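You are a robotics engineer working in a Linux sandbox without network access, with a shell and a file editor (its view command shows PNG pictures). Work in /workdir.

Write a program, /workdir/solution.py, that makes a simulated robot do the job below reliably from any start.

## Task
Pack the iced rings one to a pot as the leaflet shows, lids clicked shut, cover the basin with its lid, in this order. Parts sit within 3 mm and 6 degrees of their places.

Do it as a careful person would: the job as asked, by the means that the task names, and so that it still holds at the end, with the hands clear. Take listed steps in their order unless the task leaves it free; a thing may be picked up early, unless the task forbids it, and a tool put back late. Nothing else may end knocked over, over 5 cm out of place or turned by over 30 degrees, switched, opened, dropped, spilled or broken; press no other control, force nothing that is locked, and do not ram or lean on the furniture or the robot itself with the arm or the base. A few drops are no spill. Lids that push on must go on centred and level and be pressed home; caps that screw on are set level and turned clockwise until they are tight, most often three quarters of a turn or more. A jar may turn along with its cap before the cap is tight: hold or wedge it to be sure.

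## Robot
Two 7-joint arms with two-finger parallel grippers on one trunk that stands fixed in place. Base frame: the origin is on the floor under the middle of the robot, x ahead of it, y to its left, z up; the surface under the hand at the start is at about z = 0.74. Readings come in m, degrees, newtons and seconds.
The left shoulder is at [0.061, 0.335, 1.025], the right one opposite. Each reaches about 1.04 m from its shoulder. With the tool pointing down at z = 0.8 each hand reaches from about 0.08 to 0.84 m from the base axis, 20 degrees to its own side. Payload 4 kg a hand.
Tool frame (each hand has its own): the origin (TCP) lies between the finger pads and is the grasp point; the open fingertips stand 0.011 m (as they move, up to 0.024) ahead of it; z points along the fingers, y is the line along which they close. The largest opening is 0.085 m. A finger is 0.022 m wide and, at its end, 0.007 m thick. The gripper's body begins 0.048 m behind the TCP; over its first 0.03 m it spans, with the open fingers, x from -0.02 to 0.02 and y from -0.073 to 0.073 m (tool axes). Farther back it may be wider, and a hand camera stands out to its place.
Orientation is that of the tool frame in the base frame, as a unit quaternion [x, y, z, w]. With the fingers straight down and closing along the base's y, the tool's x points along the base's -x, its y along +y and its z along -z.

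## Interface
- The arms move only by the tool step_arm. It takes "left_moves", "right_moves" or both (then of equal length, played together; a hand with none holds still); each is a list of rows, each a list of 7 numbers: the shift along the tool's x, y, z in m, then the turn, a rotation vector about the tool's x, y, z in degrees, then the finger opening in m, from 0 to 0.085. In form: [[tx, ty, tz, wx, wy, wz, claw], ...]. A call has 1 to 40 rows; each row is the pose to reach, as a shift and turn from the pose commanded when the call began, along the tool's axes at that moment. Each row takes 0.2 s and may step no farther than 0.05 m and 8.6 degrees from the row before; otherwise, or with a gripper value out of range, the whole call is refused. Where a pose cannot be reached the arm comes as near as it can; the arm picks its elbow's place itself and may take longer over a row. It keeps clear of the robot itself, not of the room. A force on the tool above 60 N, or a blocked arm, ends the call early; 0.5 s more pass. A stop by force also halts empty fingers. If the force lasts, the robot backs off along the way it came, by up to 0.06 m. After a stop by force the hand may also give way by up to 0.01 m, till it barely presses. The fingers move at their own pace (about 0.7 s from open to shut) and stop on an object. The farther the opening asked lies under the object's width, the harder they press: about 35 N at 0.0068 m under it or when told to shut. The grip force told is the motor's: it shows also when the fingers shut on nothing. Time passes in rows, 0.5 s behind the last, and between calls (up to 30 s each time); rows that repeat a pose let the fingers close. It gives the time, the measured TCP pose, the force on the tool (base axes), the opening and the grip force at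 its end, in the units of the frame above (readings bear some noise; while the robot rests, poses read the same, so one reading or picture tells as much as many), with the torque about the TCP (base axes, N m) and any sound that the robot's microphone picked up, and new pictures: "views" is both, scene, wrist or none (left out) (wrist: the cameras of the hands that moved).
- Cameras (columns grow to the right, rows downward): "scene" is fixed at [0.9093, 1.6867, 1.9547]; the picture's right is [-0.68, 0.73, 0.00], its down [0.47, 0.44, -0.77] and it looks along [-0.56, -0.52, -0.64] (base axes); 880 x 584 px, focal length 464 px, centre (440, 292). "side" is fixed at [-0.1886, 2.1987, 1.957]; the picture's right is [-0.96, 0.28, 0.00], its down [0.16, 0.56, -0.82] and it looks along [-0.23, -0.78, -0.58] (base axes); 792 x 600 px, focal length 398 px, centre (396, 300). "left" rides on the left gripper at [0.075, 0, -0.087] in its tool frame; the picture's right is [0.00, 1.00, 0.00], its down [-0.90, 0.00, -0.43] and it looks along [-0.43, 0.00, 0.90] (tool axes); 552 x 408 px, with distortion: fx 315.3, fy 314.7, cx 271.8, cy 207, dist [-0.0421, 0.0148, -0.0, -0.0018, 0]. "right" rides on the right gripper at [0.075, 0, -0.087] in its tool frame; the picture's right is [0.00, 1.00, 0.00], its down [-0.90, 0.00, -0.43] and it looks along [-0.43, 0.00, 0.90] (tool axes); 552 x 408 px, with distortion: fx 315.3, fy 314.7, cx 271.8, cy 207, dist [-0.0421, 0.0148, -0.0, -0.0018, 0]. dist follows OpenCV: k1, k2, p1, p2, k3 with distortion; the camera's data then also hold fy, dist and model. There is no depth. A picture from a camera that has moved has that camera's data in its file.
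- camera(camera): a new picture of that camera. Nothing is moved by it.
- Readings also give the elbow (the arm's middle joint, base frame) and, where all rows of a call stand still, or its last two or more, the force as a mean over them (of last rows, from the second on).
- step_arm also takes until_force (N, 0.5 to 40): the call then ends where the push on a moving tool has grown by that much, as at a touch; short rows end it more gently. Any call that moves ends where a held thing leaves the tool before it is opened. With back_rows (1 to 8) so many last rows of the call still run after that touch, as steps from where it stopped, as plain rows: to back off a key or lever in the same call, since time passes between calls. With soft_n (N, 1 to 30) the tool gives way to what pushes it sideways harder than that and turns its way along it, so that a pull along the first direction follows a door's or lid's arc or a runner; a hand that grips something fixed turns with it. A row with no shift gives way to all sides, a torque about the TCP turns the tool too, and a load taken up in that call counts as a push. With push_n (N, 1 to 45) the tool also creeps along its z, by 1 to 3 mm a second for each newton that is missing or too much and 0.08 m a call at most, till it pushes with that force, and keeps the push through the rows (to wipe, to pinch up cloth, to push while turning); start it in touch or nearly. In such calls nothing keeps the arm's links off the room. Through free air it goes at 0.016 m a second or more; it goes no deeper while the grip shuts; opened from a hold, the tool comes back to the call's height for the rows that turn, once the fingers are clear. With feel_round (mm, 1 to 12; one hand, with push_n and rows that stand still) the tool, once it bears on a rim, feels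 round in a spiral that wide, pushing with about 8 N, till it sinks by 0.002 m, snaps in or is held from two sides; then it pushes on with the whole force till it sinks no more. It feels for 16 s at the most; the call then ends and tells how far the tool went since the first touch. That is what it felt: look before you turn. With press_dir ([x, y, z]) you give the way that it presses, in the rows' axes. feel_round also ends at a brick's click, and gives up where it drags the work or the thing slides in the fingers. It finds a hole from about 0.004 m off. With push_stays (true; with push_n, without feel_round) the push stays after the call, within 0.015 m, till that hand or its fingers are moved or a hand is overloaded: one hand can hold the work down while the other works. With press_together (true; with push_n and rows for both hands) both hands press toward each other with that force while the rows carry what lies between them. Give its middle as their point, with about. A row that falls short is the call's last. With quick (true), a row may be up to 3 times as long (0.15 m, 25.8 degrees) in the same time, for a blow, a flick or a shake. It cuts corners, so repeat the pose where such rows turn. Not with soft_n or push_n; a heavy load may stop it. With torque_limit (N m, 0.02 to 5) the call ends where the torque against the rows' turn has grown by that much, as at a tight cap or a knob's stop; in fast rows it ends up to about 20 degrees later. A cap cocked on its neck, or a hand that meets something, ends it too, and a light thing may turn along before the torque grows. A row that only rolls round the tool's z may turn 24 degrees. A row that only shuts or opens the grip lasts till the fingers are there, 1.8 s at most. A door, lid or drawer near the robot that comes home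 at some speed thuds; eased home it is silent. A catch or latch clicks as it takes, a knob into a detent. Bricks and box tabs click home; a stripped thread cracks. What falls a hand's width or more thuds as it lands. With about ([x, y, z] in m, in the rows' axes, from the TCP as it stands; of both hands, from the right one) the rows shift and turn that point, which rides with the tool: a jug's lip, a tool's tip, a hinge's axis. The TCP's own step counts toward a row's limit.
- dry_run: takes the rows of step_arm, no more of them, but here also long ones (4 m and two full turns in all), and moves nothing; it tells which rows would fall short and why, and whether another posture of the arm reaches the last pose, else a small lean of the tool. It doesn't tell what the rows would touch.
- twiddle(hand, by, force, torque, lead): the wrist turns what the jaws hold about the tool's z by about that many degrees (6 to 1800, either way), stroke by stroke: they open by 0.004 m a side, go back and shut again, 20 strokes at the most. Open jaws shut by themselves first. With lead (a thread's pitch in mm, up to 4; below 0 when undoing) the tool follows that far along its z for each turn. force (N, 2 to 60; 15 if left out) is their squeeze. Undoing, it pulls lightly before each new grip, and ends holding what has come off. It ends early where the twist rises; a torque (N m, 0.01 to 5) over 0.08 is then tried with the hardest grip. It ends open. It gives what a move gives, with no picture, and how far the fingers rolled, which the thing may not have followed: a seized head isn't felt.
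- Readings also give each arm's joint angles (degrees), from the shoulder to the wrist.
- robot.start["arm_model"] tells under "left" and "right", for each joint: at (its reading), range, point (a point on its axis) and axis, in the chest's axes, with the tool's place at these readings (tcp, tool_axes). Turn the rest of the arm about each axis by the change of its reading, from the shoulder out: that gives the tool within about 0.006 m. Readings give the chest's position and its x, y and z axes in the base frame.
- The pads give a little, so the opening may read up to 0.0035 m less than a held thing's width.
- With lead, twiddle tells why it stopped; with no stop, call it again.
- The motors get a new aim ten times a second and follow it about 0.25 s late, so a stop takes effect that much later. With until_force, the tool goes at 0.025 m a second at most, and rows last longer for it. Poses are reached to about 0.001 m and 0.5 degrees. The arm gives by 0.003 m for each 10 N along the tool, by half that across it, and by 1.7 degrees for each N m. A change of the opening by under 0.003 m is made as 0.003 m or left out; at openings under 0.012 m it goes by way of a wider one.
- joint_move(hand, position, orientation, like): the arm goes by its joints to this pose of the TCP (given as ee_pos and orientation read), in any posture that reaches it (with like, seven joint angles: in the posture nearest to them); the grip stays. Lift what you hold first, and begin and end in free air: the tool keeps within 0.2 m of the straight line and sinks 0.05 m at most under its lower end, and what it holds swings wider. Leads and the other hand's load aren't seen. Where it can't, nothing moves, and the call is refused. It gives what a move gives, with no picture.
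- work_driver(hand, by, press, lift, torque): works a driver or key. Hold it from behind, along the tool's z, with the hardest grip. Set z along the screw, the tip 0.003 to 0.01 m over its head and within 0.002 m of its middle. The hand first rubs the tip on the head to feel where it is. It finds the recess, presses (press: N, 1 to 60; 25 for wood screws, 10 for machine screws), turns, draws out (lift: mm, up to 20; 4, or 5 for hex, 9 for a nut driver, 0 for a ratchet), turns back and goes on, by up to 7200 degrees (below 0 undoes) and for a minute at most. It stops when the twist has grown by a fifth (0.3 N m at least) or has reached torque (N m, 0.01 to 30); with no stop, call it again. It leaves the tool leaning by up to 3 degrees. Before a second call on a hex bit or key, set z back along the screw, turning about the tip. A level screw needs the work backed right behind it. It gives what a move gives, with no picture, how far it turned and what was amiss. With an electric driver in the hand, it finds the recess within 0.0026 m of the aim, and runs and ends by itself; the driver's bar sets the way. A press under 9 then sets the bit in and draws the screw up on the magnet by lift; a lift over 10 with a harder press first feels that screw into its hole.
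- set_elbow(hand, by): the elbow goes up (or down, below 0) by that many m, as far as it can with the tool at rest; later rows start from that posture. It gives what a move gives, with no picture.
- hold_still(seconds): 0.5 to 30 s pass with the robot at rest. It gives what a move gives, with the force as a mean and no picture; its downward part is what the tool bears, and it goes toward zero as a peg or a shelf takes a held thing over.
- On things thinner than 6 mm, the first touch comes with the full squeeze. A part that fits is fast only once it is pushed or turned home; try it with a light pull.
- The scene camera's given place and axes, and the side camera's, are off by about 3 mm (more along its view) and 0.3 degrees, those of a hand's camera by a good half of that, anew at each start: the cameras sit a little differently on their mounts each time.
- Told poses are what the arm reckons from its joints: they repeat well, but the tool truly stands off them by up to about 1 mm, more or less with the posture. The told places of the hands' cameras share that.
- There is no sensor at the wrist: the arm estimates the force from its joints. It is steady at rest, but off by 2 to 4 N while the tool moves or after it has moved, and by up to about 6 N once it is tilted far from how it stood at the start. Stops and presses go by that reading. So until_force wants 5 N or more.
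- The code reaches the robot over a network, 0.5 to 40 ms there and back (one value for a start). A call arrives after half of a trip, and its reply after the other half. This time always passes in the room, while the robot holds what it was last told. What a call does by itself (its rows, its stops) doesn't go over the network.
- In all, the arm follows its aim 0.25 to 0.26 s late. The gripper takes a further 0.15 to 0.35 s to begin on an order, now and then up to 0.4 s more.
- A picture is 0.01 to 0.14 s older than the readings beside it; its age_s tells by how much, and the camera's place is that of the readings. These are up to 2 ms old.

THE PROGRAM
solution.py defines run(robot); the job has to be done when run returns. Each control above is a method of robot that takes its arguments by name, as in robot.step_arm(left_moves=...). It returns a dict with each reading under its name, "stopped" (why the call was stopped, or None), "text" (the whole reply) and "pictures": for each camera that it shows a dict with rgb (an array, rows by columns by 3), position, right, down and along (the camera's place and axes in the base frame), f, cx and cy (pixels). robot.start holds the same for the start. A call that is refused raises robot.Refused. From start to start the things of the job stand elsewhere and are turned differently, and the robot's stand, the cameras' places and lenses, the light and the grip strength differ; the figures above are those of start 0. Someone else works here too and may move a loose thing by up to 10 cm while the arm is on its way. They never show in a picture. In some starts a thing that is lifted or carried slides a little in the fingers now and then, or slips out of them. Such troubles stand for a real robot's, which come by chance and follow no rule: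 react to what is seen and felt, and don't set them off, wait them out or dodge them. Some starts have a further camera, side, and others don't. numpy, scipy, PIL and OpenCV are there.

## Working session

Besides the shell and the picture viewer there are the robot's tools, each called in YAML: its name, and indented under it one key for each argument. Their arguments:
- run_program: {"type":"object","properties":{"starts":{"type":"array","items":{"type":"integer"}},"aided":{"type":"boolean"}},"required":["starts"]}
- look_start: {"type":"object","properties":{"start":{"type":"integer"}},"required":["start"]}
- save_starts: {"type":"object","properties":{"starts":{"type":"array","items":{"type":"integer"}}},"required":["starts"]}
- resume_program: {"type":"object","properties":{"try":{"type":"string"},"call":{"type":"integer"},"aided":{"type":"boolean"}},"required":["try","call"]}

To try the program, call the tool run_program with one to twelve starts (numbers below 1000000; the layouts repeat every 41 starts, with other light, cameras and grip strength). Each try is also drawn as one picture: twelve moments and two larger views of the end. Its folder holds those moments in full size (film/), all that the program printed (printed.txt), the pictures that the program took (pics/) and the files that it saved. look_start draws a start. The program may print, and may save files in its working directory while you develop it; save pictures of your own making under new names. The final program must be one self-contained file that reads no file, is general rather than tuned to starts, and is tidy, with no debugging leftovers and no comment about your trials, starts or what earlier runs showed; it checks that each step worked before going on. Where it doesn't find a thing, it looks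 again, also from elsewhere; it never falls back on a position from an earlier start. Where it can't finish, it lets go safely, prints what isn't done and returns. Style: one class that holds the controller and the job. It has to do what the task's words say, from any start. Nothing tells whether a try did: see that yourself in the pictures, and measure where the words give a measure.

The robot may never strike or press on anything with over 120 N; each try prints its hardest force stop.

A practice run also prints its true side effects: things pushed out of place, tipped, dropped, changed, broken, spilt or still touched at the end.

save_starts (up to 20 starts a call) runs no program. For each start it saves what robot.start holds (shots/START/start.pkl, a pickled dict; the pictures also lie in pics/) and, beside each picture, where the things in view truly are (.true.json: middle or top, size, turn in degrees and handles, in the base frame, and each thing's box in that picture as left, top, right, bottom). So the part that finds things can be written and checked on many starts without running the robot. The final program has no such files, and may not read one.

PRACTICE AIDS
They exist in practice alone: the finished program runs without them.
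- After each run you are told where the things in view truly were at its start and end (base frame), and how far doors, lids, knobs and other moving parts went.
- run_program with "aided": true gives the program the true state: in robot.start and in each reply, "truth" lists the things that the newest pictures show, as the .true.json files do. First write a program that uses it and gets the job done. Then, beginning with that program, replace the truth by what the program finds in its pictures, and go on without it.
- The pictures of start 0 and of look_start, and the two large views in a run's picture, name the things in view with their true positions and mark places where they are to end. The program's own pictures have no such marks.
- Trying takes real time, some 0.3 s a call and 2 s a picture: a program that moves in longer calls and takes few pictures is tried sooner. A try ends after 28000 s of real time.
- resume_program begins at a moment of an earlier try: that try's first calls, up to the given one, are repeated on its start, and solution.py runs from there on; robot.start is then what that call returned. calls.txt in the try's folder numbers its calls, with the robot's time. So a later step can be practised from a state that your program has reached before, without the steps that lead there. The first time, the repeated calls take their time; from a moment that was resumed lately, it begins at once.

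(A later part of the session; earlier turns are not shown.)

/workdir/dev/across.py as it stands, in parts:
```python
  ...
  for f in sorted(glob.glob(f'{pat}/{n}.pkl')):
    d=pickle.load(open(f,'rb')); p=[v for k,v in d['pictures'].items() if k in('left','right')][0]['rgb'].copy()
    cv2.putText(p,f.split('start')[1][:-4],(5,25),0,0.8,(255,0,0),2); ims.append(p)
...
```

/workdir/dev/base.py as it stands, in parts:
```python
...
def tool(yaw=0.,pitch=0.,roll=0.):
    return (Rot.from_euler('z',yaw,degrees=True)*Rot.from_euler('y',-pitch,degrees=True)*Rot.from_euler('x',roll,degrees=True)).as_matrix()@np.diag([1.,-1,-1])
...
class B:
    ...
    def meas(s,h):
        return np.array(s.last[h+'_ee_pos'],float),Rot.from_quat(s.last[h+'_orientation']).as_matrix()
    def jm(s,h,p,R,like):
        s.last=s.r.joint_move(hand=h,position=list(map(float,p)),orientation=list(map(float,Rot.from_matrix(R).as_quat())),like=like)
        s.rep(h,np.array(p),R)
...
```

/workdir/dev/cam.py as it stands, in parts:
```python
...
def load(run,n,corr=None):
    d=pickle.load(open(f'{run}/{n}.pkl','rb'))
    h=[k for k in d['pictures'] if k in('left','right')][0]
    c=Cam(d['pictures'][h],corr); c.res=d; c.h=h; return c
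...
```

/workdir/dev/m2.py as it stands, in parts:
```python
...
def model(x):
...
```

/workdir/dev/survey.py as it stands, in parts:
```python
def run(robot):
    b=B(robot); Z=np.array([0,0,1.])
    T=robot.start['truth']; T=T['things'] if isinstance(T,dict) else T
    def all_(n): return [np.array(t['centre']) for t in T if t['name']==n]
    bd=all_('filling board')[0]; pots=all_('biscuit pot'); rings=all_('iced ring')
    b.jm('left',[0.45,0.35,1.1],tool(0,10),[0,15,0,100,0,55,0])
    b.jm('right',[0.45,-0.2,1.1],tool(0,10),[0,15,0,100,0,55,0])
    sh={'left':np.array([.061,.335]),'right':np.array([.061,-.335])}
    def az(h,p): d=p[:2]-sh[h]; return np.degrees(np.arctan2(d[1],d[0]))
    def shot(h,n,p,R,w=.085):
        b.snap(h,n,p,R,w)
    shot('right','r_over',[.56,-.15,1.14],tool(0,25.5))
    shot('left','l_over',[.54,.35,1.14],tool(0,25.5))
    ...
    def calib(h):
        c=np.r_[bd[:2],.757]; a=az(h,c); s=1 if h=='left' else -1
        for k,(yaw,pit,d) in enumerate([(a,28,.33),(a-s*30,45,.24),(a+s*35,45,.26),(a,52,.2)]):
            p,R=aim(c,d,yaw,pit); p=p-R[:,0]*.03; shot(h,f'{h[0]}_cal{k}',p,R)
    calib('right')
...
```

View /workdir/v/a.png

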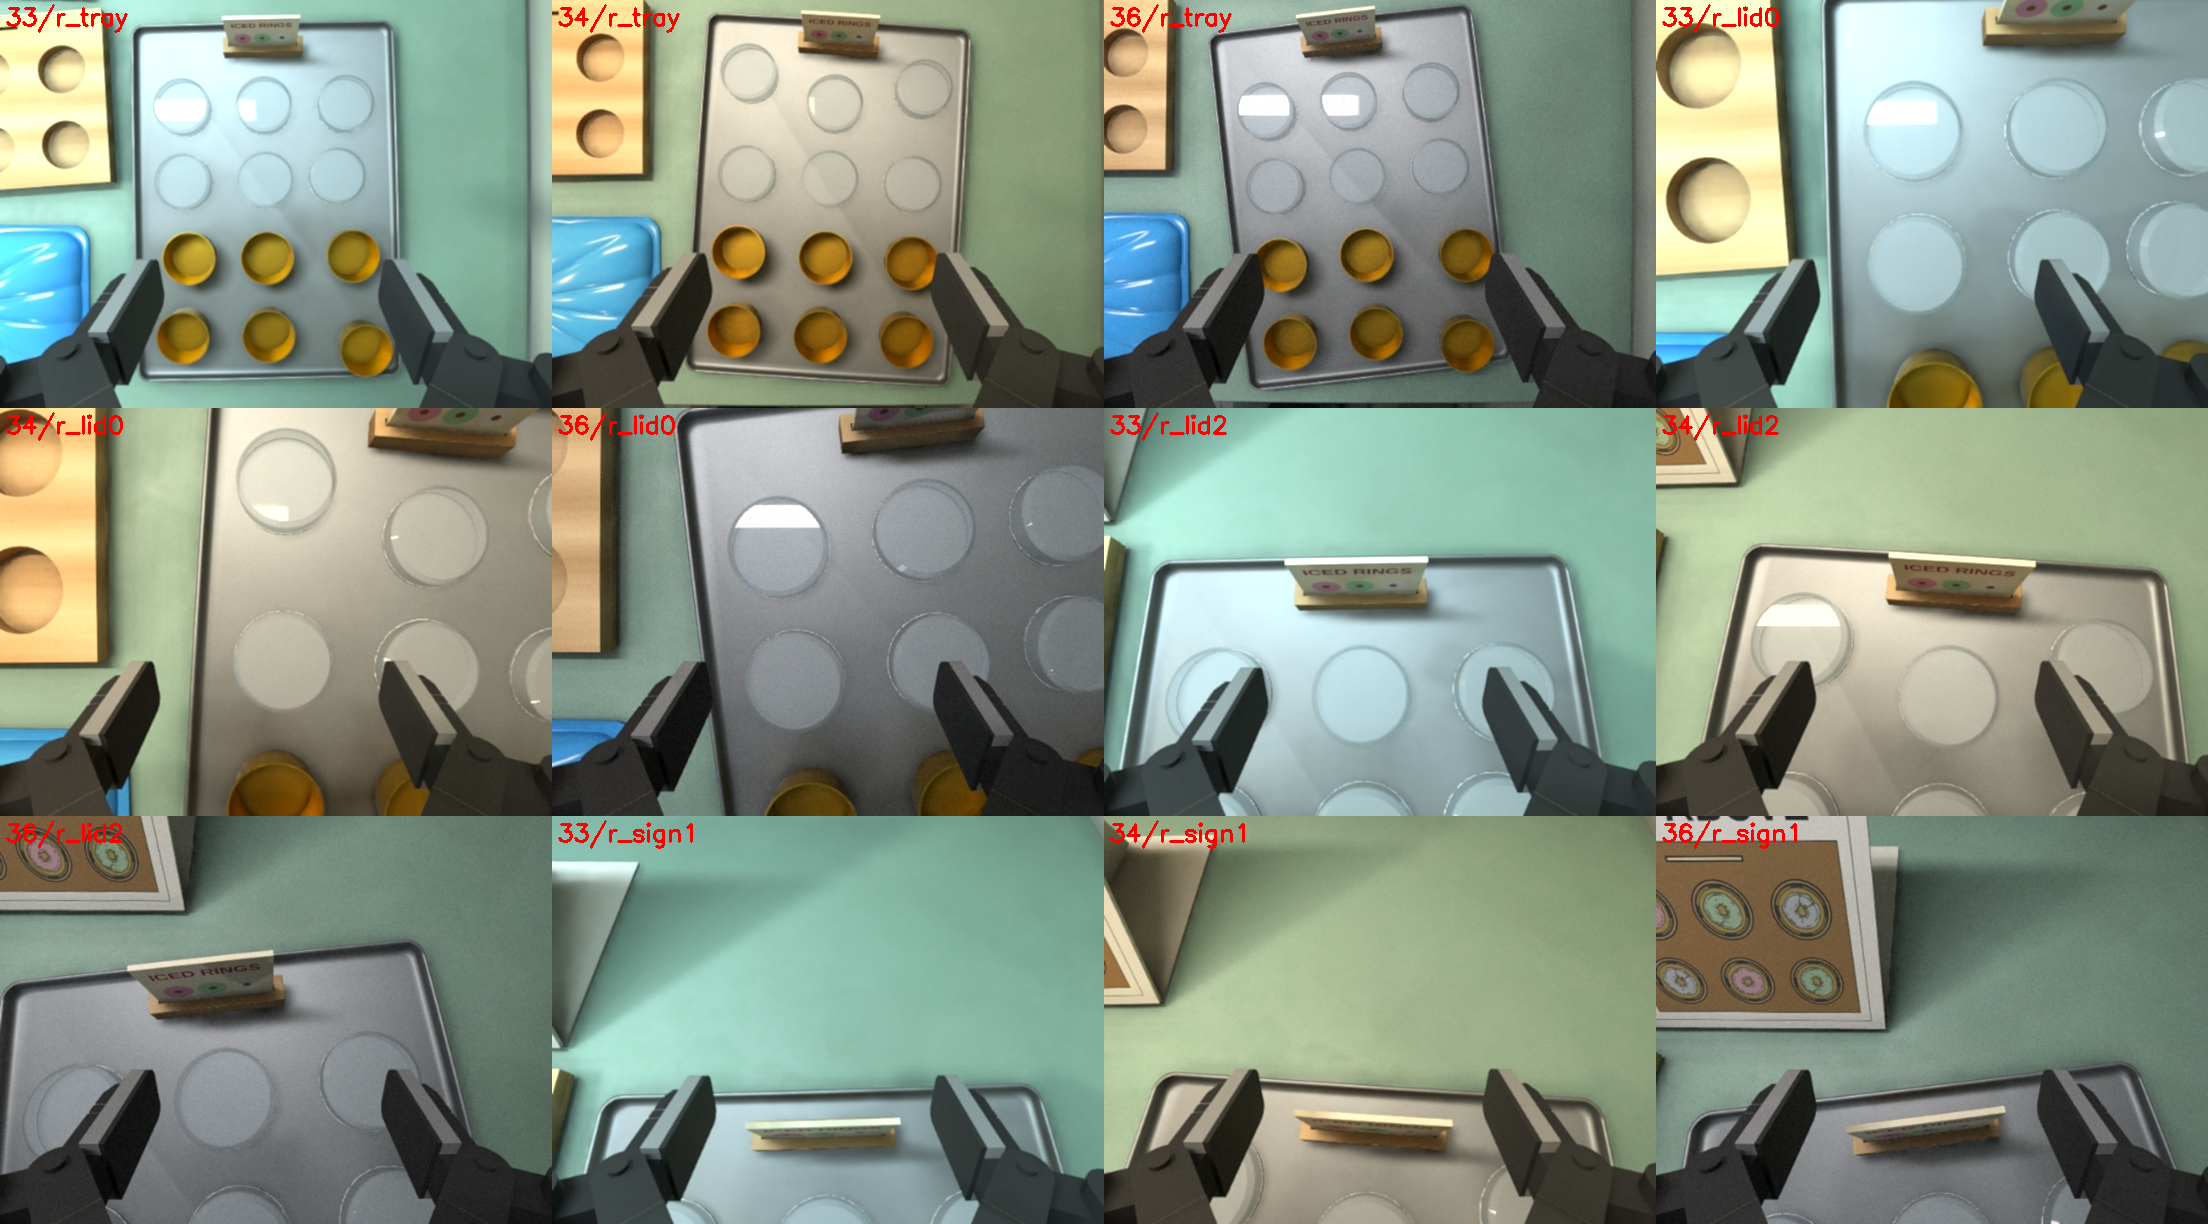

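View /workdir/v/b.png

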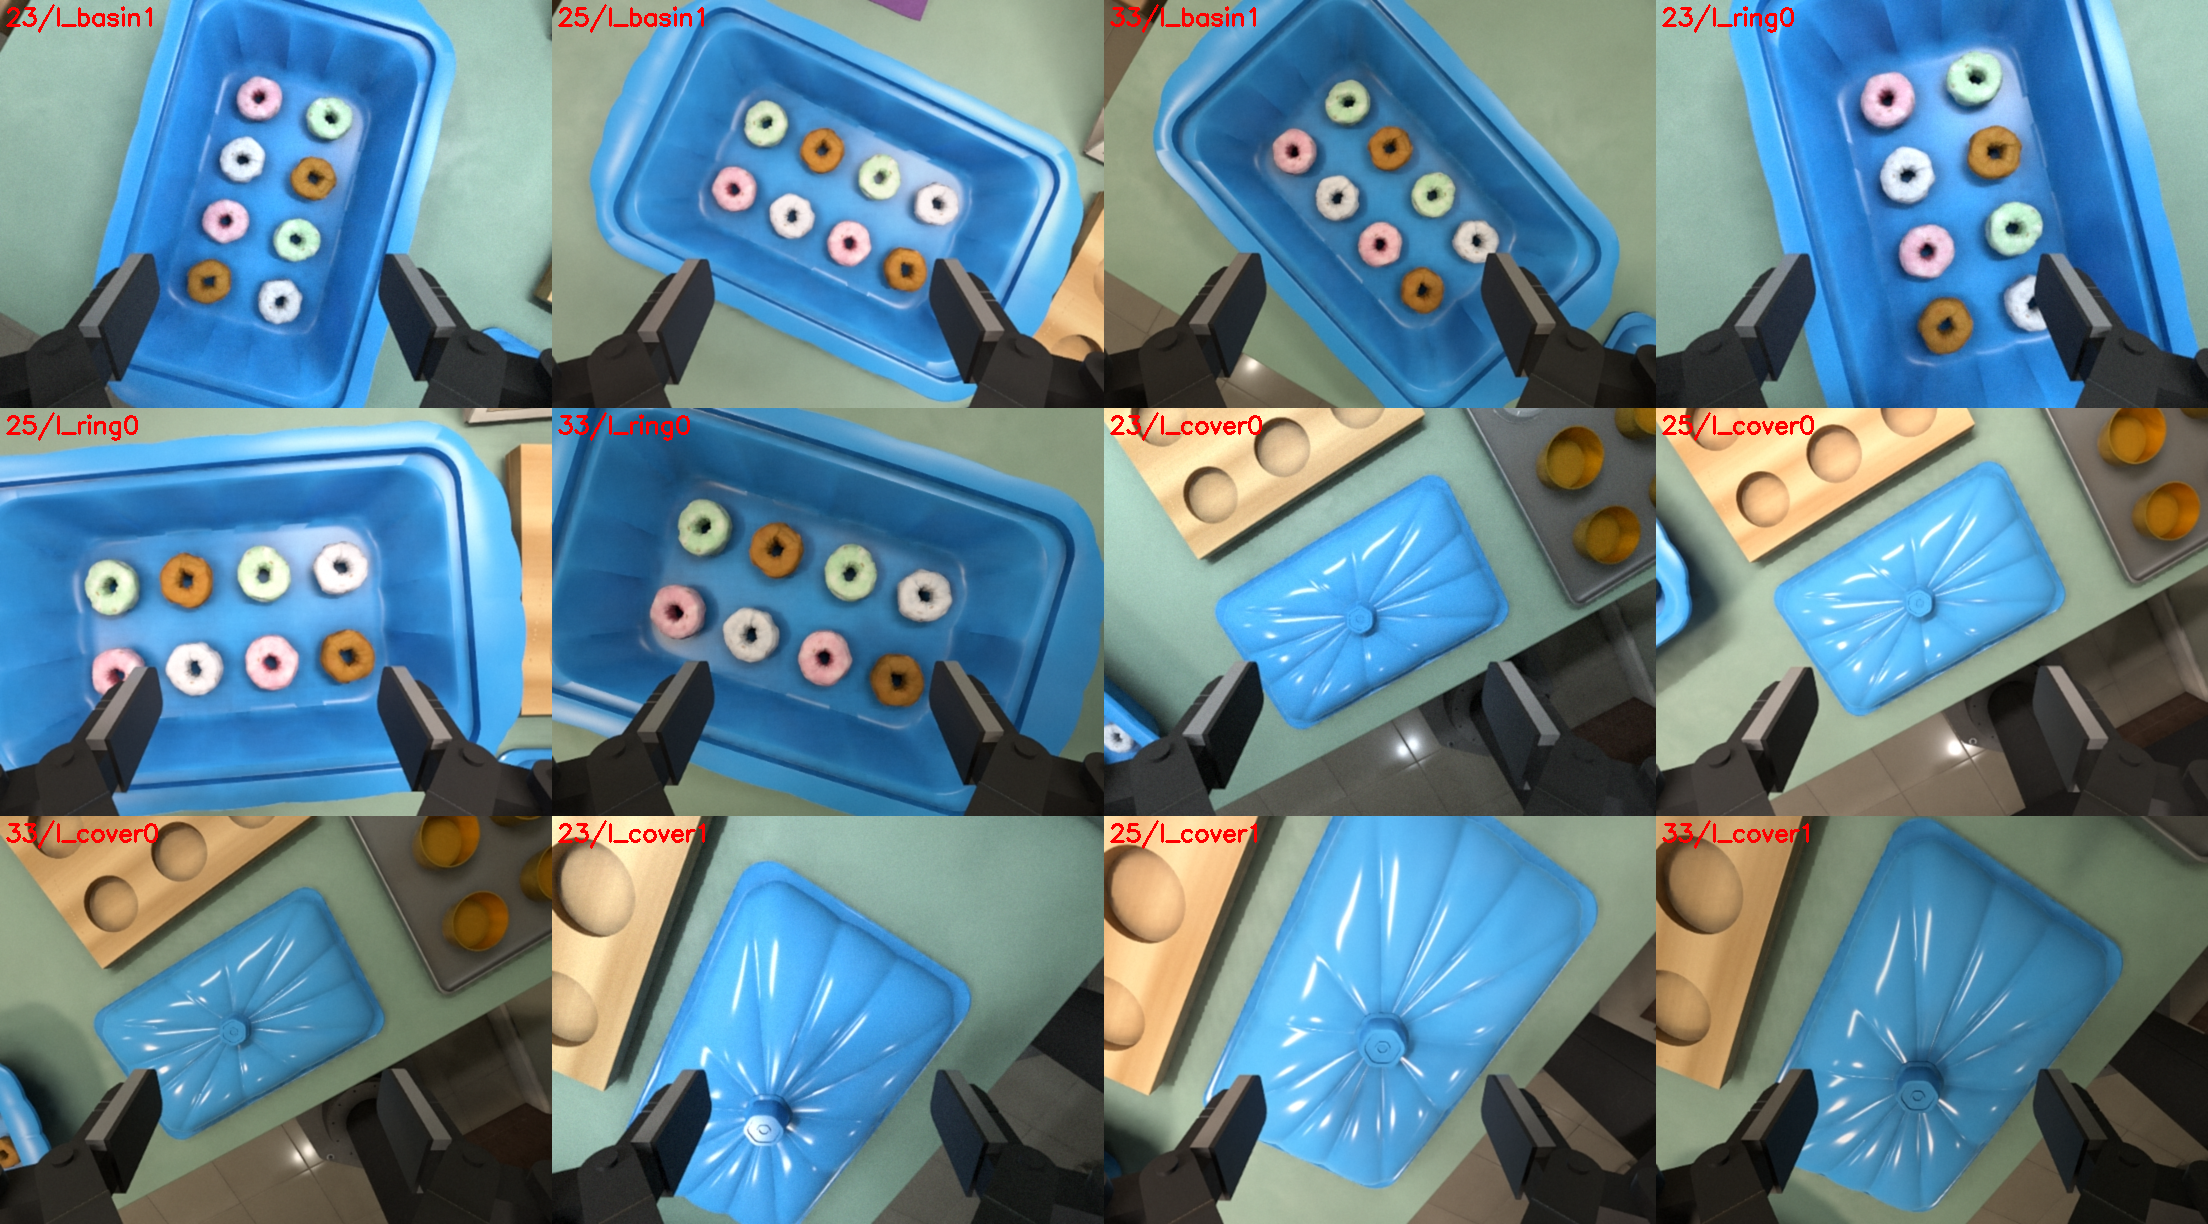

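```bash
mkdir -p /workdir/src; cd /workdir; cat > src/p1_head.py <<'E'
"""Packs the iced rings into lidded pots on the filling board, sets the sign up and covers the basin.

Everything is located with the two hand cameras, by fitting the things' edges to the pictures.
Poses are 4 x 4 matrices in the base frame; lengths are in metres and angles in degrees.
"""
import itertools
from types import SimpleNamespace

import cv2
import numpy as np
from scipy.optimize import least_squares
from scipy.spatial.transform import Rotation

UP = np.array([0.0, 0.0, 1.0])


def pose(position=(0, 0, 0), yaw=0.0, pitch=0.0, roll=0.0):
    matrix = np.eye(4)
    matrix[:3, :3] = Rotation.from_euler("ZYX", [yaw, -pitch, roll], degrees=True).as_matrix()
    matrix[:3, 3] = position
    return matrix


def nudged(matrix, shift, turn=(0, 0, 0)):
    """The pose shifted, and turned about its own origin by a rotation vector, both in outer axes."""
    result = matrix.copy()
    result[:3, 3] += shift
    result[:3, :3] = Rotation.from_rotvec(turn).as_matrix() @ matrix[:3, :3]
    return result


def apply(matrix, points):
    return np.asarray(points, float) @ matrix[:3, :3].T + matrix[:3, 3]


def yaw_of(matrix):
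    return np.degrees(np.arctan2(-matrix[0, 1], matrix[1, 1]))


def apart(a, b):
    """The level distance between two poses."""
    return np.linalg.norm(a[:2, 3] - b[:2, 3])


def loop(half_x, half_y, radius, z, colour, at=(0, 0), foot=(0, 0), spacing=0.003):
    """Edge points round a level rounded rectangle, in which the colour mix is higher than outside.

    foot (outwards, upwards) leads to the lower edge of the wall, which is the outline where the wall shows.
    Each row holds point, outward normal, colour mix and foot point.
    """
    rows = []
    for quarter in range(4):
        a, b = (half_x, half_y) if quarter % 2 == 0 else (half_y, half_x)
        count = int(2 * (b - radius) / spacing)
        part = [(a, (b - radius) * (2 * (i + 0.5) / count - 1), 1, 0) for i in range(count)]
        count = int(np.pi / 2 * radius / spacing)
        for angle in (np.arange(count) + 0.5) / max(count, 1) * np.pi / 2:
            c, s = np.cos(angle), np.sin(angle)
            part.append((a - radius + radius * c, b - radius + radius * s, c, s))
        turn = pose(yaw=90 * quarter)[:3, :3]
        for x, y, c, s in part:
            point, normal = turn @ [x, y, z] + [*at, 0], turn @ [c, s, 0]
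            rows.append([*point, *normal, *colour, *(point + foot[0] * normal + foot[1] * UP)])
    return np.array(rows)


def circle(radius, z, colour, at=(0, 0), foot=(0, 0), spacing=0.003):
    return loop(radius, radius, radius, z, colour, at, foot, spacing)


def shape(*loops, contrast=3.0):
    rows = np.vstack(loops)
    return SimpleNamespace(points=rows[:, :3], normals=rows[:, 3:6], colours=rows[:, 6:9], feet=rows[:, 9:],
                           part=np.repeat(np.arange(len(loops)), [len(one) for one in loops]), contrast=contrast)


def fingertip(opening):
    """How far the fingertips stand ahead of the TCP."""
    return 0.011 + 0.055 * (np.sqrt(1 - ((opening / 2 - 0.007) / 0.055) ** 2) - 0.766)
E
cat > src/p3_vision.py <<'E'
    # ------------------------------------------------------------------ pictures

    def make_view(self, hand, picture, opening):
        """The picture with its camera's pose and a mask of the pixels that the fingers leave free."""
        axes = np.array([picture["right"], picture["down"], picture["along"]], float).T
        told = nudged(np.eye(4), picture["position"], Rotation.from_matrix(axes).as_rotvec())
        view = SimpleNamespace(
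            hand=hand, told=told, camera=told @ self.mount[hand], tool=self.tool(hand),
            image=cv2.GaussianBlur(picture["rgb"].astype(np.float32), (0, 0), 0.7),
            free=np.zeros(picture["rgb"].shape[:2], np.uint8),
            focal=np.array([picture["f"], picture.get("fy", picture["f"])]),
            centre=np.array([picture["cx"], picture["cy"]]), lens=picture.get("dist", np.zeros(5)))
        view.free[3:-3, 3:-3] = 1
        half, tip = opening / 2, fingertip(opening)
        pad = [(x, half + y, tip - z) for x in (-0.012, 0.012) for y in (0, 0.008) for z in (0, 0.04)]
        link = [(x, half + y, tip - z) for x in (-0.02, 0.014) for y, z in ((0, 0.04), (0.013, 0.035), (0.036, 0.05))]
        link += [(x, y, -0.055) for x in (-0.02, 0.02) for y in (0.012, 0.07)]
        for part, side in itertools.product((pad, link), (-1, 1)):
            self.hide(view, apply(view.tool, np.array(part) * [1, side, 1]))
        view.free[-28:] = 0
        return view

    def hide(self, view, points, margin=5):
        hull = cv2.convexHull(self.project(view, points).clip(-3000, 3000).astype(np.int32))
        cv2.fillConvexPoly(view.free, hull, 0)
        cv2.polylines(view.free, [hull], True, 0, 2 * margin)

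    @staticmethod
    def project(view, points, camera=None):
        camera = view.camera if camera is None else camera
        local = (points - camera[:3, 3]) @ camera[:3, :3]
        depth = np.maximum(local[..., 2], 1e-3)
        x, y = (local[..., 0] / depth).clip(-3, 3), (local[..., 1] / depth).clip(-3, 3)
        k1, k2, p1, p2 = view.lens[:4]
        r = x * x + y * y
        gain = 1 + k1 * r + k2 * r * r
        bent = [x * gain + 2 * p1 * x * y + p2 * (r + 2 * x * x), y * gain + p1 * (r + 2 * y * y) + 2 * p2 * x * y]
        return np.stack(bent, -1) * view.focal + view.centre

    @staticmethod
    def sample(image, pixels):
        pixels = pixels.astype(np.float32)
        return cv2.remap(image, pixels[..., 0], pixels[..., 1], cv2.INTER_LINEAR)

    def edges(self, view, model, place, reach):
        """Seeks each of the model's edge points across its edge, within reach pixels."""
        points = apply(place, model.points)
        pixels = self.project(view, points)
        along = self.project(view, points + 1e-4 * np.cross(UP, model.normals) @ place[:3, :3].T) - pixels
        along /= np.linalg.norm(along, axis=1, keepdims=True) + 1e-12
        out = np.c_[-along[:, 1], along[:, 0]]
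        feet = self.project(view, apply(place, model.feet))
        lower = (((feet - pixels) * out).sum(1) > 0)[:, None]
        pixels = np.where(lower, feet, pixels)
        steps = np.arange(-reach - 1.5, reach + 1.51, 0.5)
        track = pixels[:, None] + steps[None, :, None] * out[:, None]
        profile = np.mean([self.sample(view.image, track + k * along[:, None]) for k in (-2, -1, 0, 1, 2)], 0)
        profile = np.einsum("nsc,nc->ns", profile, model.colours)
        fall = (profile[:, :-4] - profile[:, 4:]) / 2
        rows, best = np.arange(len(points)), fall[:, 1:-1].argmax(1) + 1
        before, peak, after = fall[rows, best - 1], fall[rows, best], fall[rows, best + 1]
        offset = steps[best + 2] + 0.25 * np.clip((before - after) / np.minimum(before - 2 * peak + after, -1e-6), -1, 1)
        shown = self.sample(view.free, pixels[None])[0] > 0
        found = shown & (peak > model.contrast) & (peak >= np.maximum(before, after))
        found &= self.sample(view.free, (pixels + offset[:, None] * out)[None])[0] > 0
        return SimpleNamespace(points=np.where(lower, model.feet, model.points), out=out, offset=offset,
                               pixels=pixels + offset[:, None] * out, shown=shown, found=found)

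    def misfit(self, view, edges, place, camera=None):
        error = ((self.project(view, apply(place, edges.points), camera) - edges.pixels) * edges.out).sum(1)
        return error[edges.found]

    def fit(self, view, model, place, free="xyw", reach=8, slack=1.0):
        """Refines a pose along the free axes (x, y, z and turns u, v, w about them).

        Tells the share of the model's edge that shows, and the share of that which the picture bears out.
        """
        scale = np.array([axis in free for axis in "xyzuvw"]) * [1e-3, 1e-3, 1e-3, 1e-2, 1e-2, 1e-2]
        basis = np.diag(scale)[scale > 0]

        def changed(values):
            return nudged(place, *np.split(values @ basis, 2))

        for width in [w for w in (24, 14, 8, 5) if w <= reach] + [3, 2]:
            edges = self.edges(view, model, place, width)
            if edges.found.sum() >= 8:
                place = changed(least_squares(
                    lambda values: np.r_[self.misfit(view, edges, changed(values)), 0.1 * values],
                    np.zeros(len(basis)), loss="cauchy", f_scale=0.25 * width * slack, max_nfev=20).x)
        edges = self.edges(view, model, place, 3)
        good = edges.found & (np.abs(edges.offset) < slack)
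        parts = [good[edges.shown & (model.part == part)] for part in np.unique(model.part)]
        support = min([one.mean() for one in parts if len(one) >= 12], default=0.0)
        return SimpleNamespace(place=place, shown=edges.shown.mean(), support=support)

    def search(self, view, model, near, radius, yaws=(0,), count=1, blur=1.0):
        """The level poses within the radius at which the picture's edges match the model best."""
        cell, size = 0.0015, np.linalg.norm(model.points[:, :2], axis=1).max()
        half, margin = int((radius + size) / cell) + 2, int(size / cell) + 2
        xs = np.arange(-half, half + 1) * cell
        grid = np.stack([*np.meshgrid(xs, xs, indexing="ij"), np.zeros((len(xs),) * 2)], -1)
        pixels = self.project(view, grid + near[:3, 3] + np.median(model.points[:, 2]) * UP)
        plan = cv2.GaussianBlur(self.sample(view.image, pixels), (0, 0), blur)
        free = cv2.erode(self.sample(view.free, pixels), np.ones((5, 5), np.uint8))
        fields = []
        for colour in np.unique(model.colours, axis=0):
            slope = np.stack(np.gradient(plan @ colour.astype(np.float32)), -1)
            slope *= (free / np.sqrt((slope ** 2).sum(-1) + (model.contrast / blur) ** 2))[..., None]
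            fields.append(((model.colours == colour).all(1), slope.astype(np.float32)))
        scores = []
        for yaw in yaws:
            turn, score = pose(yaw=yaw)[:2, :2], 0
            for chosen, slope in fields:
                kernel = np.zeros((2 * margin + 1, 2 * margin + 1, 2), np.float32)
                cells = np.rint(model.points[chosen, :2] @ turn.T / cell).astype(int) + margin
                np.add.at(kernel, tuple(cells.T), -model.normals[chosen, :2] @ turn.T / len(model.points))
                score = score + cv2.matchTemplate(slope, kernel, cv2.TM_CCORR)
            scores.append(score)
        score, best_yaw = np.max(scores, 0), np.argmax(scores, 0)
        grid = grid[margin:-margin, margin:-margin]
        score[np.linalg.norm(grid, axis=-1) > radius] = -1
        places = []
        while len(places) < count and score.max() > 0.1:
            peak = np.unravel_index(score.argmax(), score.shape)
            places.append(pose(near[:3, 3] + grid[peak], yaws[best_yaw[peak]]))
            score[np.linalg.norm(grid - grid[peak], axis=-1) < min(size, 0.03)] = -1
        return places
E
cat > dev/off.py <<'E'
import sys,glob,pickle,time,re
import numpy as np, cv2
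np.set_printoptions(suppress=True,precision=4,linewidth=170)
src=open('/workdir/src/p1_head.py').read()+'\nclass V:\n'+open('/workdir/src/p3_vision.py').read()
exec(src)
def tool_(s,h):
    return nudged(np.eye(4),s.state[h+'_ee_pos'],Rotation.from_quat(s.state[h+'_orientation']).as_rotvec())
V.tool=tool_
def newv():
    v=V(); v.mount={'left':np.eye(4),'right':np.eye(4)}; return v
def getview(v,run,n):
    d=pickle.load(open(f'{run}/{n}.pkl','rb')); v.state=d
    h=[k for k in d['pictures'] if k in('left','right')][0]
    w=v.make_view(h,d['pictures'][h],d[h+'_width']); w.rgb=d['pictures'][h]['rgb']; t=d.get('truth',[]); w.truth=t['things'] if isinstance(t,dict) else t; w.name=run[-2:]+n
    return w
def draw(v,w,items,mask=True):
    im=w.rgb.copy()
    if mask:
        c=cv2.findContours(w.free,cv2.RETR_LIST,cv2.CHAIN_APPROX_NONE)[0]; cv2.drawContours(im,c,-1,(255,0,255),1)
    for m,T in items:
        e=v.edges(w,m,T,3); P=v.project(w,apply(T,e.points))
        for p,s,f,o in zip(P,e.shown,e.found,e.offset):
            if s: cv2.circle(im,(int(round(p[0])),int(round(p[1]))),1,(0,255,0) if f and abs(o)<1 else (255,0,0),-1)
    cv2.putText(im,getattr(w,'name',''),(5,25),0,0.7,(255,0,0),2)
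    return im
def sheet(ims,out='/workdir/v/a.png',cols=4):
    ims=list(ims)
    while len(ims)%cols: ims.append(ims[0]*0)
    cv2.imwrite(out,np.vstack([np.hstack(ims[i:i+cols]) for i in range(0,len(ims),cols)])[:,:,::-1])
RUNS=sorted(glob.glob('/workdir/runs/010_*'))
def calibrate(v,views,model,place):
    mount=np.eye(4)
    for width in(8,4,2,2):
        for w in views: w.camera=w.told@mount
        E=[v.edges(w,model,place,width) for w in views]
        def un(x): return nudged(mount,x[:3]*1e-3,x[3:6]*1e-3),nudged(place,x[6:9]*1e-3,[0,0,x[9]*1e-3])
        def res(x):
            m,p=un(x); return np.concatenate([v.misfit(w,e,p,w.told@m) for w,e in zip(views,E)]+[m[:3,3]*300,Rotation.from_matrix(m[:3,:3]).as_rotvec()*150])
        s=least_squares(res,np.zeros(10),loss='soft_l1',f_scale=.15*width); mount,place=un(s.x)
    for w in views: w.camera=w.told@mount
    return mount,place,np.median(np.abs(s.fun))
WOOD=(1,-1,0); DARK=(-.6,-.4,0)
WELLS=[(x,y) for x in(.03,-.05) for y in(.08,0,-.08)]
BOARD=shape(loop(.092,.125,0,0,WOOD,foot=(0,-.017),spacing=.005),loop(.0019,.0355,0,0,DARK,at=(.078,0),spacing=.003),np.vstack([circle(.0255,0,DARK,at=w,spacing=.004) for w in WELLS]),contrast=2.5)
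E
cat > dev/t1.py <<'E'
exec(open('/workdir/dev/off.py').read())
ims=[]; M={}
for run in RUNS:
    v=newv(); w=getview(v,run,'r_over'); t0=time.time()
    c=v.search(w,BOARD,pose([.68,.03,.757]),.25,np.arange(-30,31,3),blur=1.5); t1=time.time()
    f=v.fit(w,BOARD,c[0]); tr=[t for t in w.truth if t['name']=='filling board'][0]
    print(run[-7:],((f.place[:3,3]-tr['centre'])*1000).round(1),round(yaw_of(f.place)-tr['yaw']-90,1),round(f.support,2),round(t1-t0,2),round(time.time()-t1,2))
    for h in('right','left'):
        ws=[getview(v,run,f'{h[0]}_cal{k}') for k in range(4)]; t0=time.time()
        p0=v.fit(ws[0],BOARD,f.place,reach=14).place
        m,p,r=calibrate(v,ws,BOARD,p0); v.mount[h]=m
        fs=[v.fit(w,BOARD,p) for w in ws]
        print('   ',h[0],(m[:3,3]*1000).round(1),Rotation.from_matrix(m[:3,:3]).as_rotvec(degrees=True).round(2),((p[:3,3]-tr['centre'])*1000).round(1),r.round(2),[(round(apart(x.place,p)*1000,1),round(x.support,2)) for x in fs].__repr__().replace('np.float64',''),round(time.time()-t0,1))
        if run[-2:] in('34','t4'): ims+=[draw(v,w,[(BOARD,p)]) for w in ws[::3]]
    M[run]=v.mount
pickle.dump(M,open('/workdir/dev/mounts.pkl','wb'))
v=newv(); ims+=[draw(v,getview(v,'runs/007_start0',n),[]) for n in('a1','b2','c2','b4')]
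sheet(ims)
E
python3 dev/t1.py
```

```text
start11 [0.8 2.  9. ] -0.3 1.0 0.86 0.02
    r [-0.7 -0.5 -0.1] [0.02 0.28 0.18] [0.5 0.3 8.9] 0.11 [((0.2), (1.0)), ((0.1), (1.0)), ((0.1), (0.8)), ((0.1), (0.99))] 0.5
    l [-1.3 -1.1  0.6] [-0.13  0.43  0.53] [ 1.7 -0.5 10.4] 0.16 [((0.3), (1.0)), ((0.3), (0.99)), ((0.2), (0.79)), ((0.2), (1.0))] 0.2
start14 [2.3 0.1 9. ] 0.3 0.75 0.75 0.03
    r [0.3 0.2 1.5] [-0.15 -0.08  0.21] [ 0.2 -0.3  9.4] 0.13 [((0.1), (1.0)), ((0.1), (1.0)), ((0.1), (0.8)), ((0.0), (0.99))] 0.3
    l [-1.  -0.9  1.5] [-0.16  0.13 -0.1 ] [0.4 1.1 9.6] 0.16 [((0.1), (1.0)), ((0.1), (1.0)), ((0.1), (0.99)), ((0.1), (0.83))] 0.3
start16 [ 3.1 -0.7  9. ] -0.3 0.79 0.7 0.02
    r [-0.8  0.2  1.9] [-0.11 -0.05  0.14] [1.5 0.1 8.5] 0.1 [((0.0), (1.0)), ((0.0), (0.99)), ((0.1), (0.82)), ((0.0), (1.0))] 0.2
    l [-2.9  3.2 -5.4] [0.   0.18 0.31] [1.6 1.1 9.1] 0.11 [((0.1), (0.99)), ((0.0), (1.0)), ((0.1), (0.73)), ((0.0), (0.76))] 0.2
start23 [-0.8  2.3  9. ] -0.0 0.73 0.84 0.02
    r [ 0.7 -1.   2.2] [0.04 0.06 0.16] [-0.7 -0.4  9.3] 0.22 [((0.1), (1.0)), ((0.1), (0.99)), ((0.3), (0.82)), ((0.2), (0.99))] 0.2
    l [ 0.5 -0.2  0.7] [-0.1  -0.   -0.27] [-1.1  1.6 10.7] 0.19 [((0.1), (0.99)), ((0.2), (1.0)), ((0.1), (1.0)), ((0.1), (0.78))] 0.2
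start25 [0.2 1.6 9. ] 0.1 0.96 0.74 0.02
    r [0.4 0.7 3.6] [ 0.09 -0.04  0.2 ] [-0.4  0.3  8.6] 0.14 [((0.0), (1.0)), ((0.0), (0.99)), ((0.1), (0.79)), ((0.0), (0.99))] 0.3
    l [-1.1 -2.2 -1.4] [-0.05  0.38  0.45] [-0.9  0.3 10. ] 0.19 [((0.1), (0.67)), ((0.1), (1.0)), ((0.0), (0.97)), ((0.1), (1.0))] 0.2
_start3 [ 2.2 -1.3  9. ] -0.0 0.92 0.66 0.02
    r [-0.   1.1 -0.3] [ 0.06 -0.16 -0.24] [0.6 0.1 9.9] 0.21 [((0.2), (1.0)), ((0.2), (1.0)), ((0.3), (0.8)), ((0.1), (0.99))] 0.2
    l [ 0.7 -1.7 -5. ] [-0.05 -0.08 -0.06] [ 0.7 -1.3 12.7] 0.18 [((0.1), (1.0)), ((0.1), (0.87)), ((0.2), (0.75)), ((0.1), (0.58))] 0.2
start32 [ 1.6 -1.8  9. ] 0.3 0.85 0.68 0.02
    r [-0.   1.2 -3.1] [-0.09 -0.03  0.2 ] [ 0.4 -0.   8.8] 0.15 [((0.1), (1.0)), ((0.1), (0.99)), ((0.3), (0.8)), ((0.1), (0.99))] 0.2
    l [-1.7  0.2 -5. ] [-0.31 -0.08 -0.06] [-1.  -0.3 10.5] 0.17 [((0.0), (0.96)), ((0.0), (1.0)), ((0.0), (0.78)), ((0.0), (0.86))] 0.2
start33 [-5.1 -0.2  9. ] 0.1 0.78 0.67 0.02
    r [ 0.5 -1.7 -0.4] [ 0.25 -0.05  0.18] [-0.3  0.   8.8] 0.25 [((0.2), (0.94)), ((0.2), (1.0)), ((0.3), (0.95)), ((0.2), (0.99))] 0.2
    l [ 1.9  0.3 -0.3] [-0.19 -0.16 -0.38] [-0.8 -1.   9. ] 0.13 [((0.1), (1.0)), ((0.0), (1.0)), ((0.1), (0.77)), ((0.0), (0.92))] 0.2
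start34 [2.2 1.5 9. ] 0.3 0.48 0.84 0.02
    r [1.3 0.1 1.6] [-0.1   0.05  0.44] [ 0.3 -1.2  9.7] 0.2 [((0.1), (1.0)), ((0.1), (0.99)), ((0.1), (0.89)), ((0.1), (0.99))] 0.2
    l [-0.8 -2.6 -1.5] [-0.25  0.06  0.1 ] [-0.9 -0.8 10.4] 0.23 [((0.1), (1.0)), ((0.2), (0.99)), ((0.2), (0.99)), ((0.4), (0.77))] 0.2
start36 [2.1 5.  9. ] -0.1 0.97 0.83 0.04
    r [-1.3  0.3  2. ] [0.04 0.42 0.39] [-0.1  0.6 10.2] 0.16 [((0.2), (1.0)), ((0.1), (0.99)), ((0.1), (0.79)), ((0.1), (0.99))] 0.4
    l [0.7 0.7 0.9] [0.06 0.03 0.  ] [ 0.9 -0.6 10.3] 0.15 [((0.1), (1.0)), ((0.2), (0.99)), ((0.1), (0.75)), ((0.2), (0.77))] 0.4
_start4 [-0.6 -2.2  9. ] 0.4 1.0 0.9 0.03
    r [-0.2 -0.3 -2.1] [-0.14 -0.03  0.4 ] [-0.2 -1.8  7.5] 0.19 [((0.1), (0.97)), ((0.1), (1.0)), ((0.1), (1.0)), ((0.1), (0.77))] 0.4
    l [ 0.8 -0.2  2.3] [-0.13  0.27  0.29] [-0.8 -1.1  9.9] 0.21 [((0.2), (1.0)), ((0.2), (0.99)), ((0.2), (0.81)), ((0.2), (1.0))] 0.4
_start5 [ 0.8 -0.2  9. ] 0.5 0.6 0.93 0.04
    r [2.5 1.  1.3] [-0.08 -0.78 -1.37] [-1.7  2.6  8. ] 0.42 [((0.3), (1.0)), ((0.4), (0.9)), ((0.8), (0.77)), ((0.8), (0.94))] 0.5
    l [ 1.  -0.1 -1.6] [-0.09 -0.08  0.03] [-0.1 -0.1  9.9] 0.17 [((0.1), (1.0)), ((0.1), (0.99)), ((0.1), (0.97)), ((0.2), (0.76))] 0.4
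```

View /workdir/v/a.png

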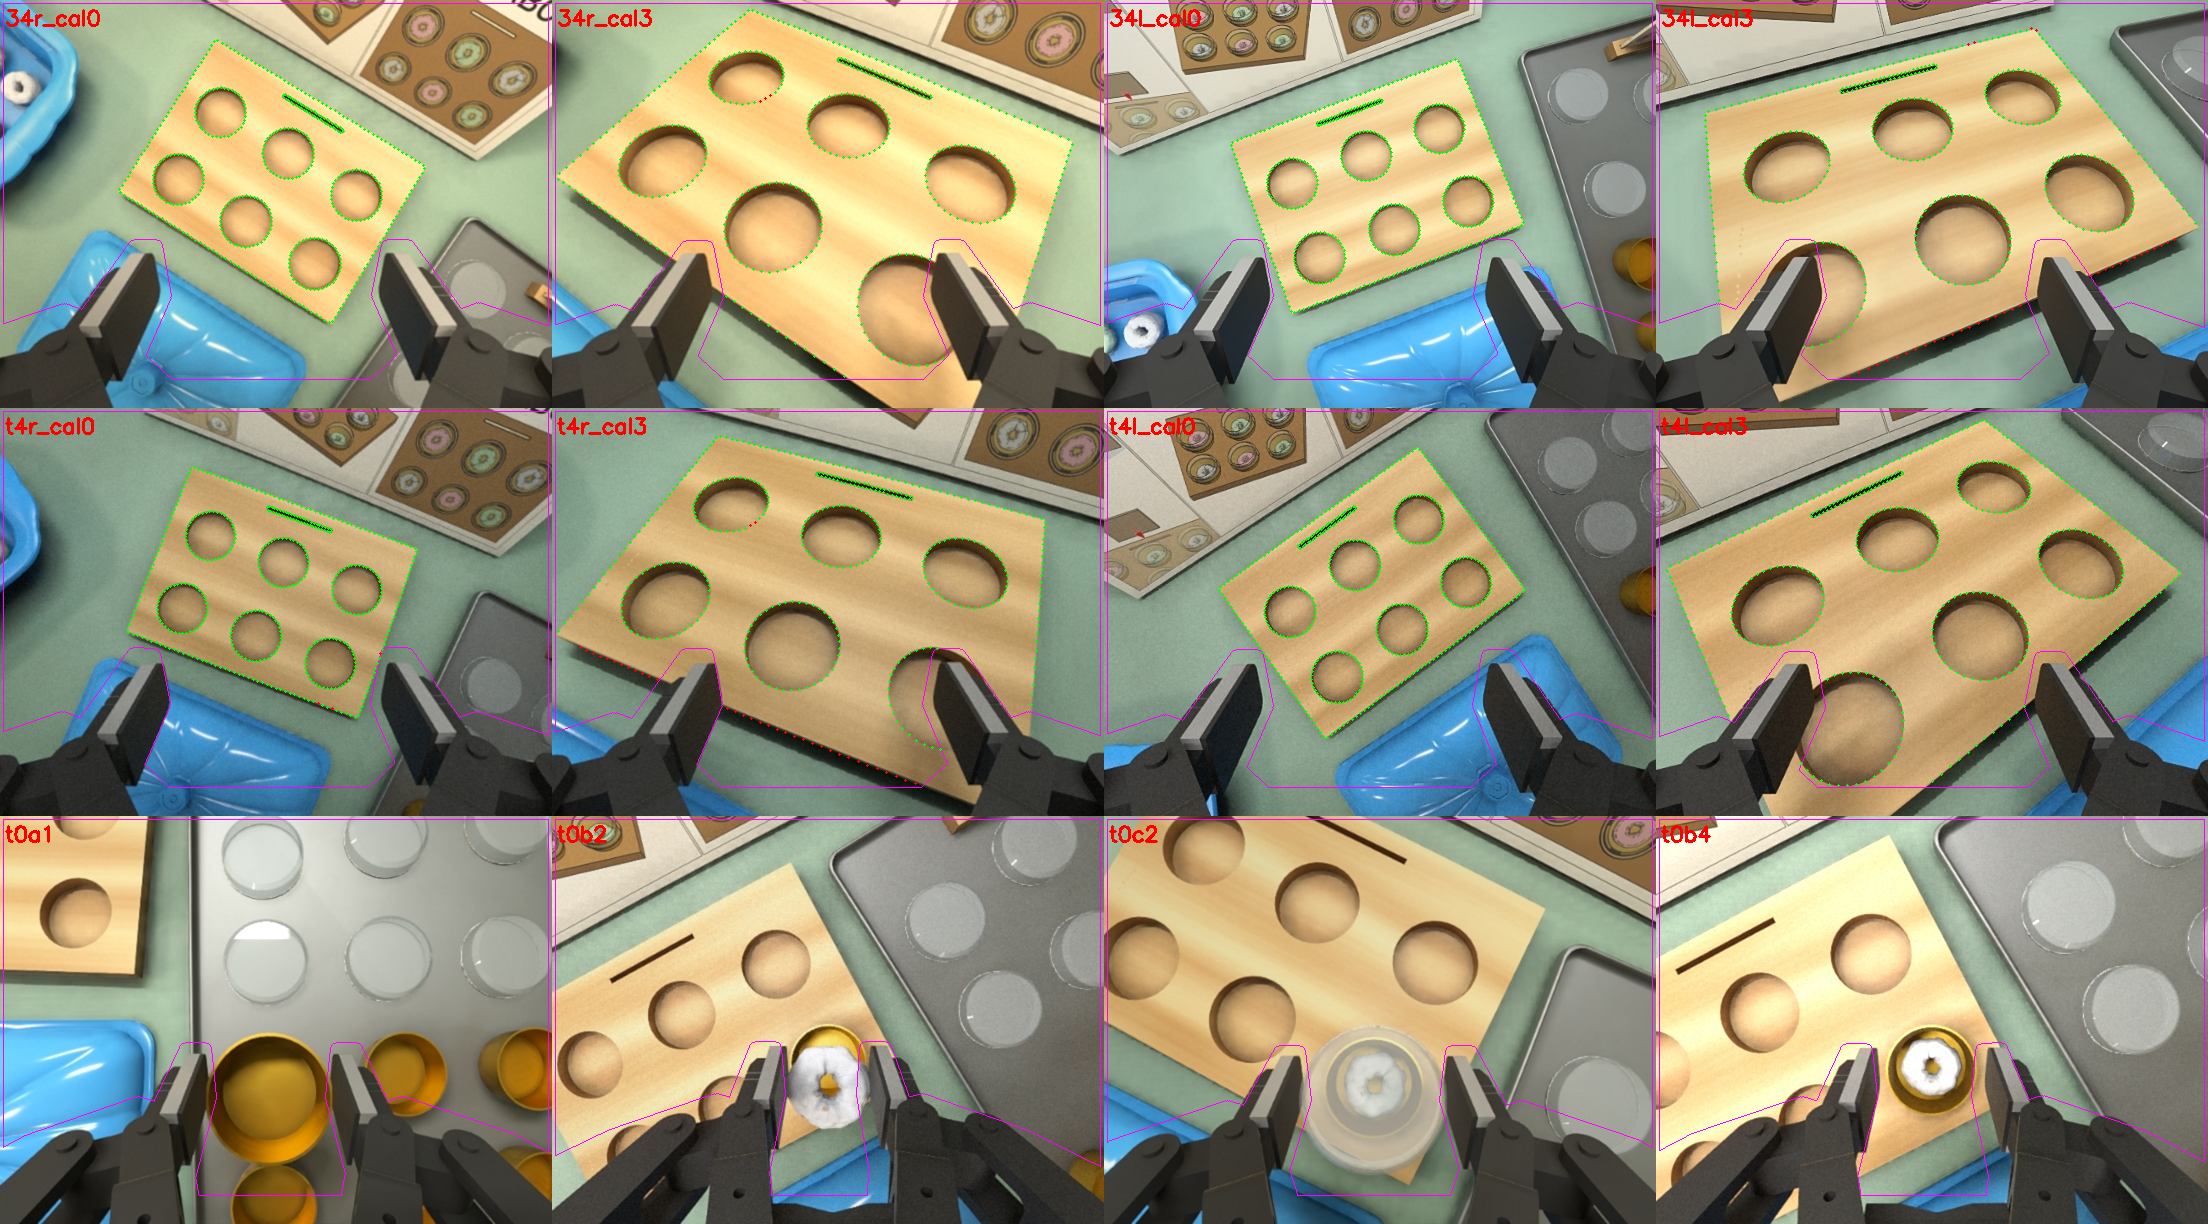

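```bash
cd /workdir; python3 - <<'E'
import re
s=open('dev/off.py').read()
s=s.replace("WOOD=(1,-1,0)","WOOD=(1,-.3,-.4)").replace("foot=(0,-.017),spacing=.005","spacing=.005")
s=s.replace("as_rotvec()*150])","as_rotvec()*150,[(p[2,3]-.757)*3000]])")
s=s.replace("for width in(8,4,2,2)","for width in(8,5,3,2,2)")
open('dev/off.py','w').write(s)
E
python3 dev/t1.py | cut -c1-150 | grep -A2 "start5\|start3 \|start16"; grep "^r t" runs/010_start5/printed.txt | head -7 | cut -c1-150; python3 - <<'E'
import pickle
for s in(5,3,16):
  d=pickle.load(open(f'/workdir/runs/010_start{s}/r_cal0.pkl','rb'))['pictures']['right']; print({k:v for k,v in d.items() if k in('f','fy','cx','cy','dist','age_s')})
E
```

```text
start16 [ 3.  -0.8  9. ] -0.3 1.0 0.72 0.02
    r [-0.9  0.   1.7] [-0.13 -0.05  0.13] [1.4 0.2 8.6] 0.1 [((0.0), (1.0)), ((0.0), (0.99)), ((0.1), (0.99)), ((0.0), (1.0))] 0.2
    l [-2.8  3.2 -5.3] [-0.01  0.19  0.35] [1.6 1.  9. ] 0.11 [((0.1), (0.99)), ((0.0), (1.0)), ((0.0), (0.99)), ((0.0), (1.0))] 0.2
--
_start3 [ 2.3 -1.5  9. ] -0.0 0.99 0.68 0.02
    r [-0.2  1.1 -0.3] [ 0.05 -0.16 -0.23] [0.5 0.2 9.9] 0.2 [((0.2), (1.0)), ((0.2), (1.0)), ((0.2), (0.99)), ((0.2), (0.99))] 0.2
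    l [ 0.7 -1.2 -4.3] [ 0.01 -0.07 -0.03] [ 0.6 -1.4 12.1] 0.15 [((0.0), (1.0)), ((0.1), (1.0)), ((0.2), (1.0)), ((0.1), (1.0))] 0.2
--
_start5 [ 0.7 -0.4  9. ] 0.5 1.0 0.72 0.02
    r [2.7 0.7 1.1] [-0.12 -0.82 -1.39] [-1.7  2.6  8.1] 0.42 [((0.3), (1.0)), ((0.5), (0.95)), ((0.9), (1.0)), ((0.7), (0.99))] 0.3
    l [ 1.   0.  -1.2] [-0.08 -0.07  0.05] [-0.1 -0.2  9.5] 0.13 [((0.1), (1.0)), ((0.1), (0.99)), ((0.1), (1.0)), ((0.1), (1.0))] 0.2
r t 16.5 p [ 0.45   -0.1996  1.0998] err [ 0.   0.4 -0.2] ang 0.17 F [0.5, 0.4, 0.4] w 0.0851 0.0 q [ 18   7  -3  90   4  74 -22]  
r t 18.2 p [ 0.5601 -0.1503  1.1403] err [ 0.1 -0.3  0.3] ang 0.12 F [0.2, -0.1, -0.9] w 0.0851 0.1 q [ 23  13  -4  80  13  65 -30]  
r t 22.3 p [0.7148 0.0332 0.9607] err [-0.3 -0.2  0.1] ang 0.36 F [-0.7, 1.2, 0.7] w 0.0851 0.1 q [ 23  46 -13  60  13  46  -7]  
r t 24.2 p [ 0.7249 -0.0141  0.8475] err [-0.7 -0.1  0. ] ang 0.33 F [-0.3, 1.3, 0.3] w 0.0851 0.0 q [-10  63 -46  78  16  18  41]  
r t 27.0 p [0.6741 0.0751 0.8664] err [ 0.3 -0.6  0.1] ang 0.41 F [0.2, -1.4, -0.4] w 0.0851 0.0 q [ 74  64  59  77 -32  28 -34]  
r t 29.0 p [0.6981 0.0238 0.7995] err [-0.4 -0.3 -0.2] ang 0.43 F [-1.1, -0.2, 0.3] w 0.0851 0.0 q [ 30  54   2  98   2 -25  -2]  
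r t 31.6 p [ 0.6293 -0.2318  0.9712] err [0.1 0.2 1.2] ang 0.27 F [1.1, -0.1, 0.3] w 0.0851 0.1 q [23 25 15 96 -3 35 -9]  
{'f': 315.3, 'cx': 271.8, 'cy': 207.0, 'fy': 314.7, 'dist': array([-0.0421,  0.0148, -0.    , -0.0018,  0.    ]), 'age_s': 0.039}
{'f': 315.3, 'cx': 271.8, 'cy': 207.0, 'fy': 314.7, 'dist': array([-0.0421,  0.0148, -0.    , -0.0018,  0.    ]), 'age_s': 0.028}
{'f': 315.3, 'cx': 271.8, 'cy': 207.0, 'fy': 314.7, 'dist': array([-0.0421,  0.0148, -0.    , -0.0018,  0.    ]), 'age_s': 0.021}
```

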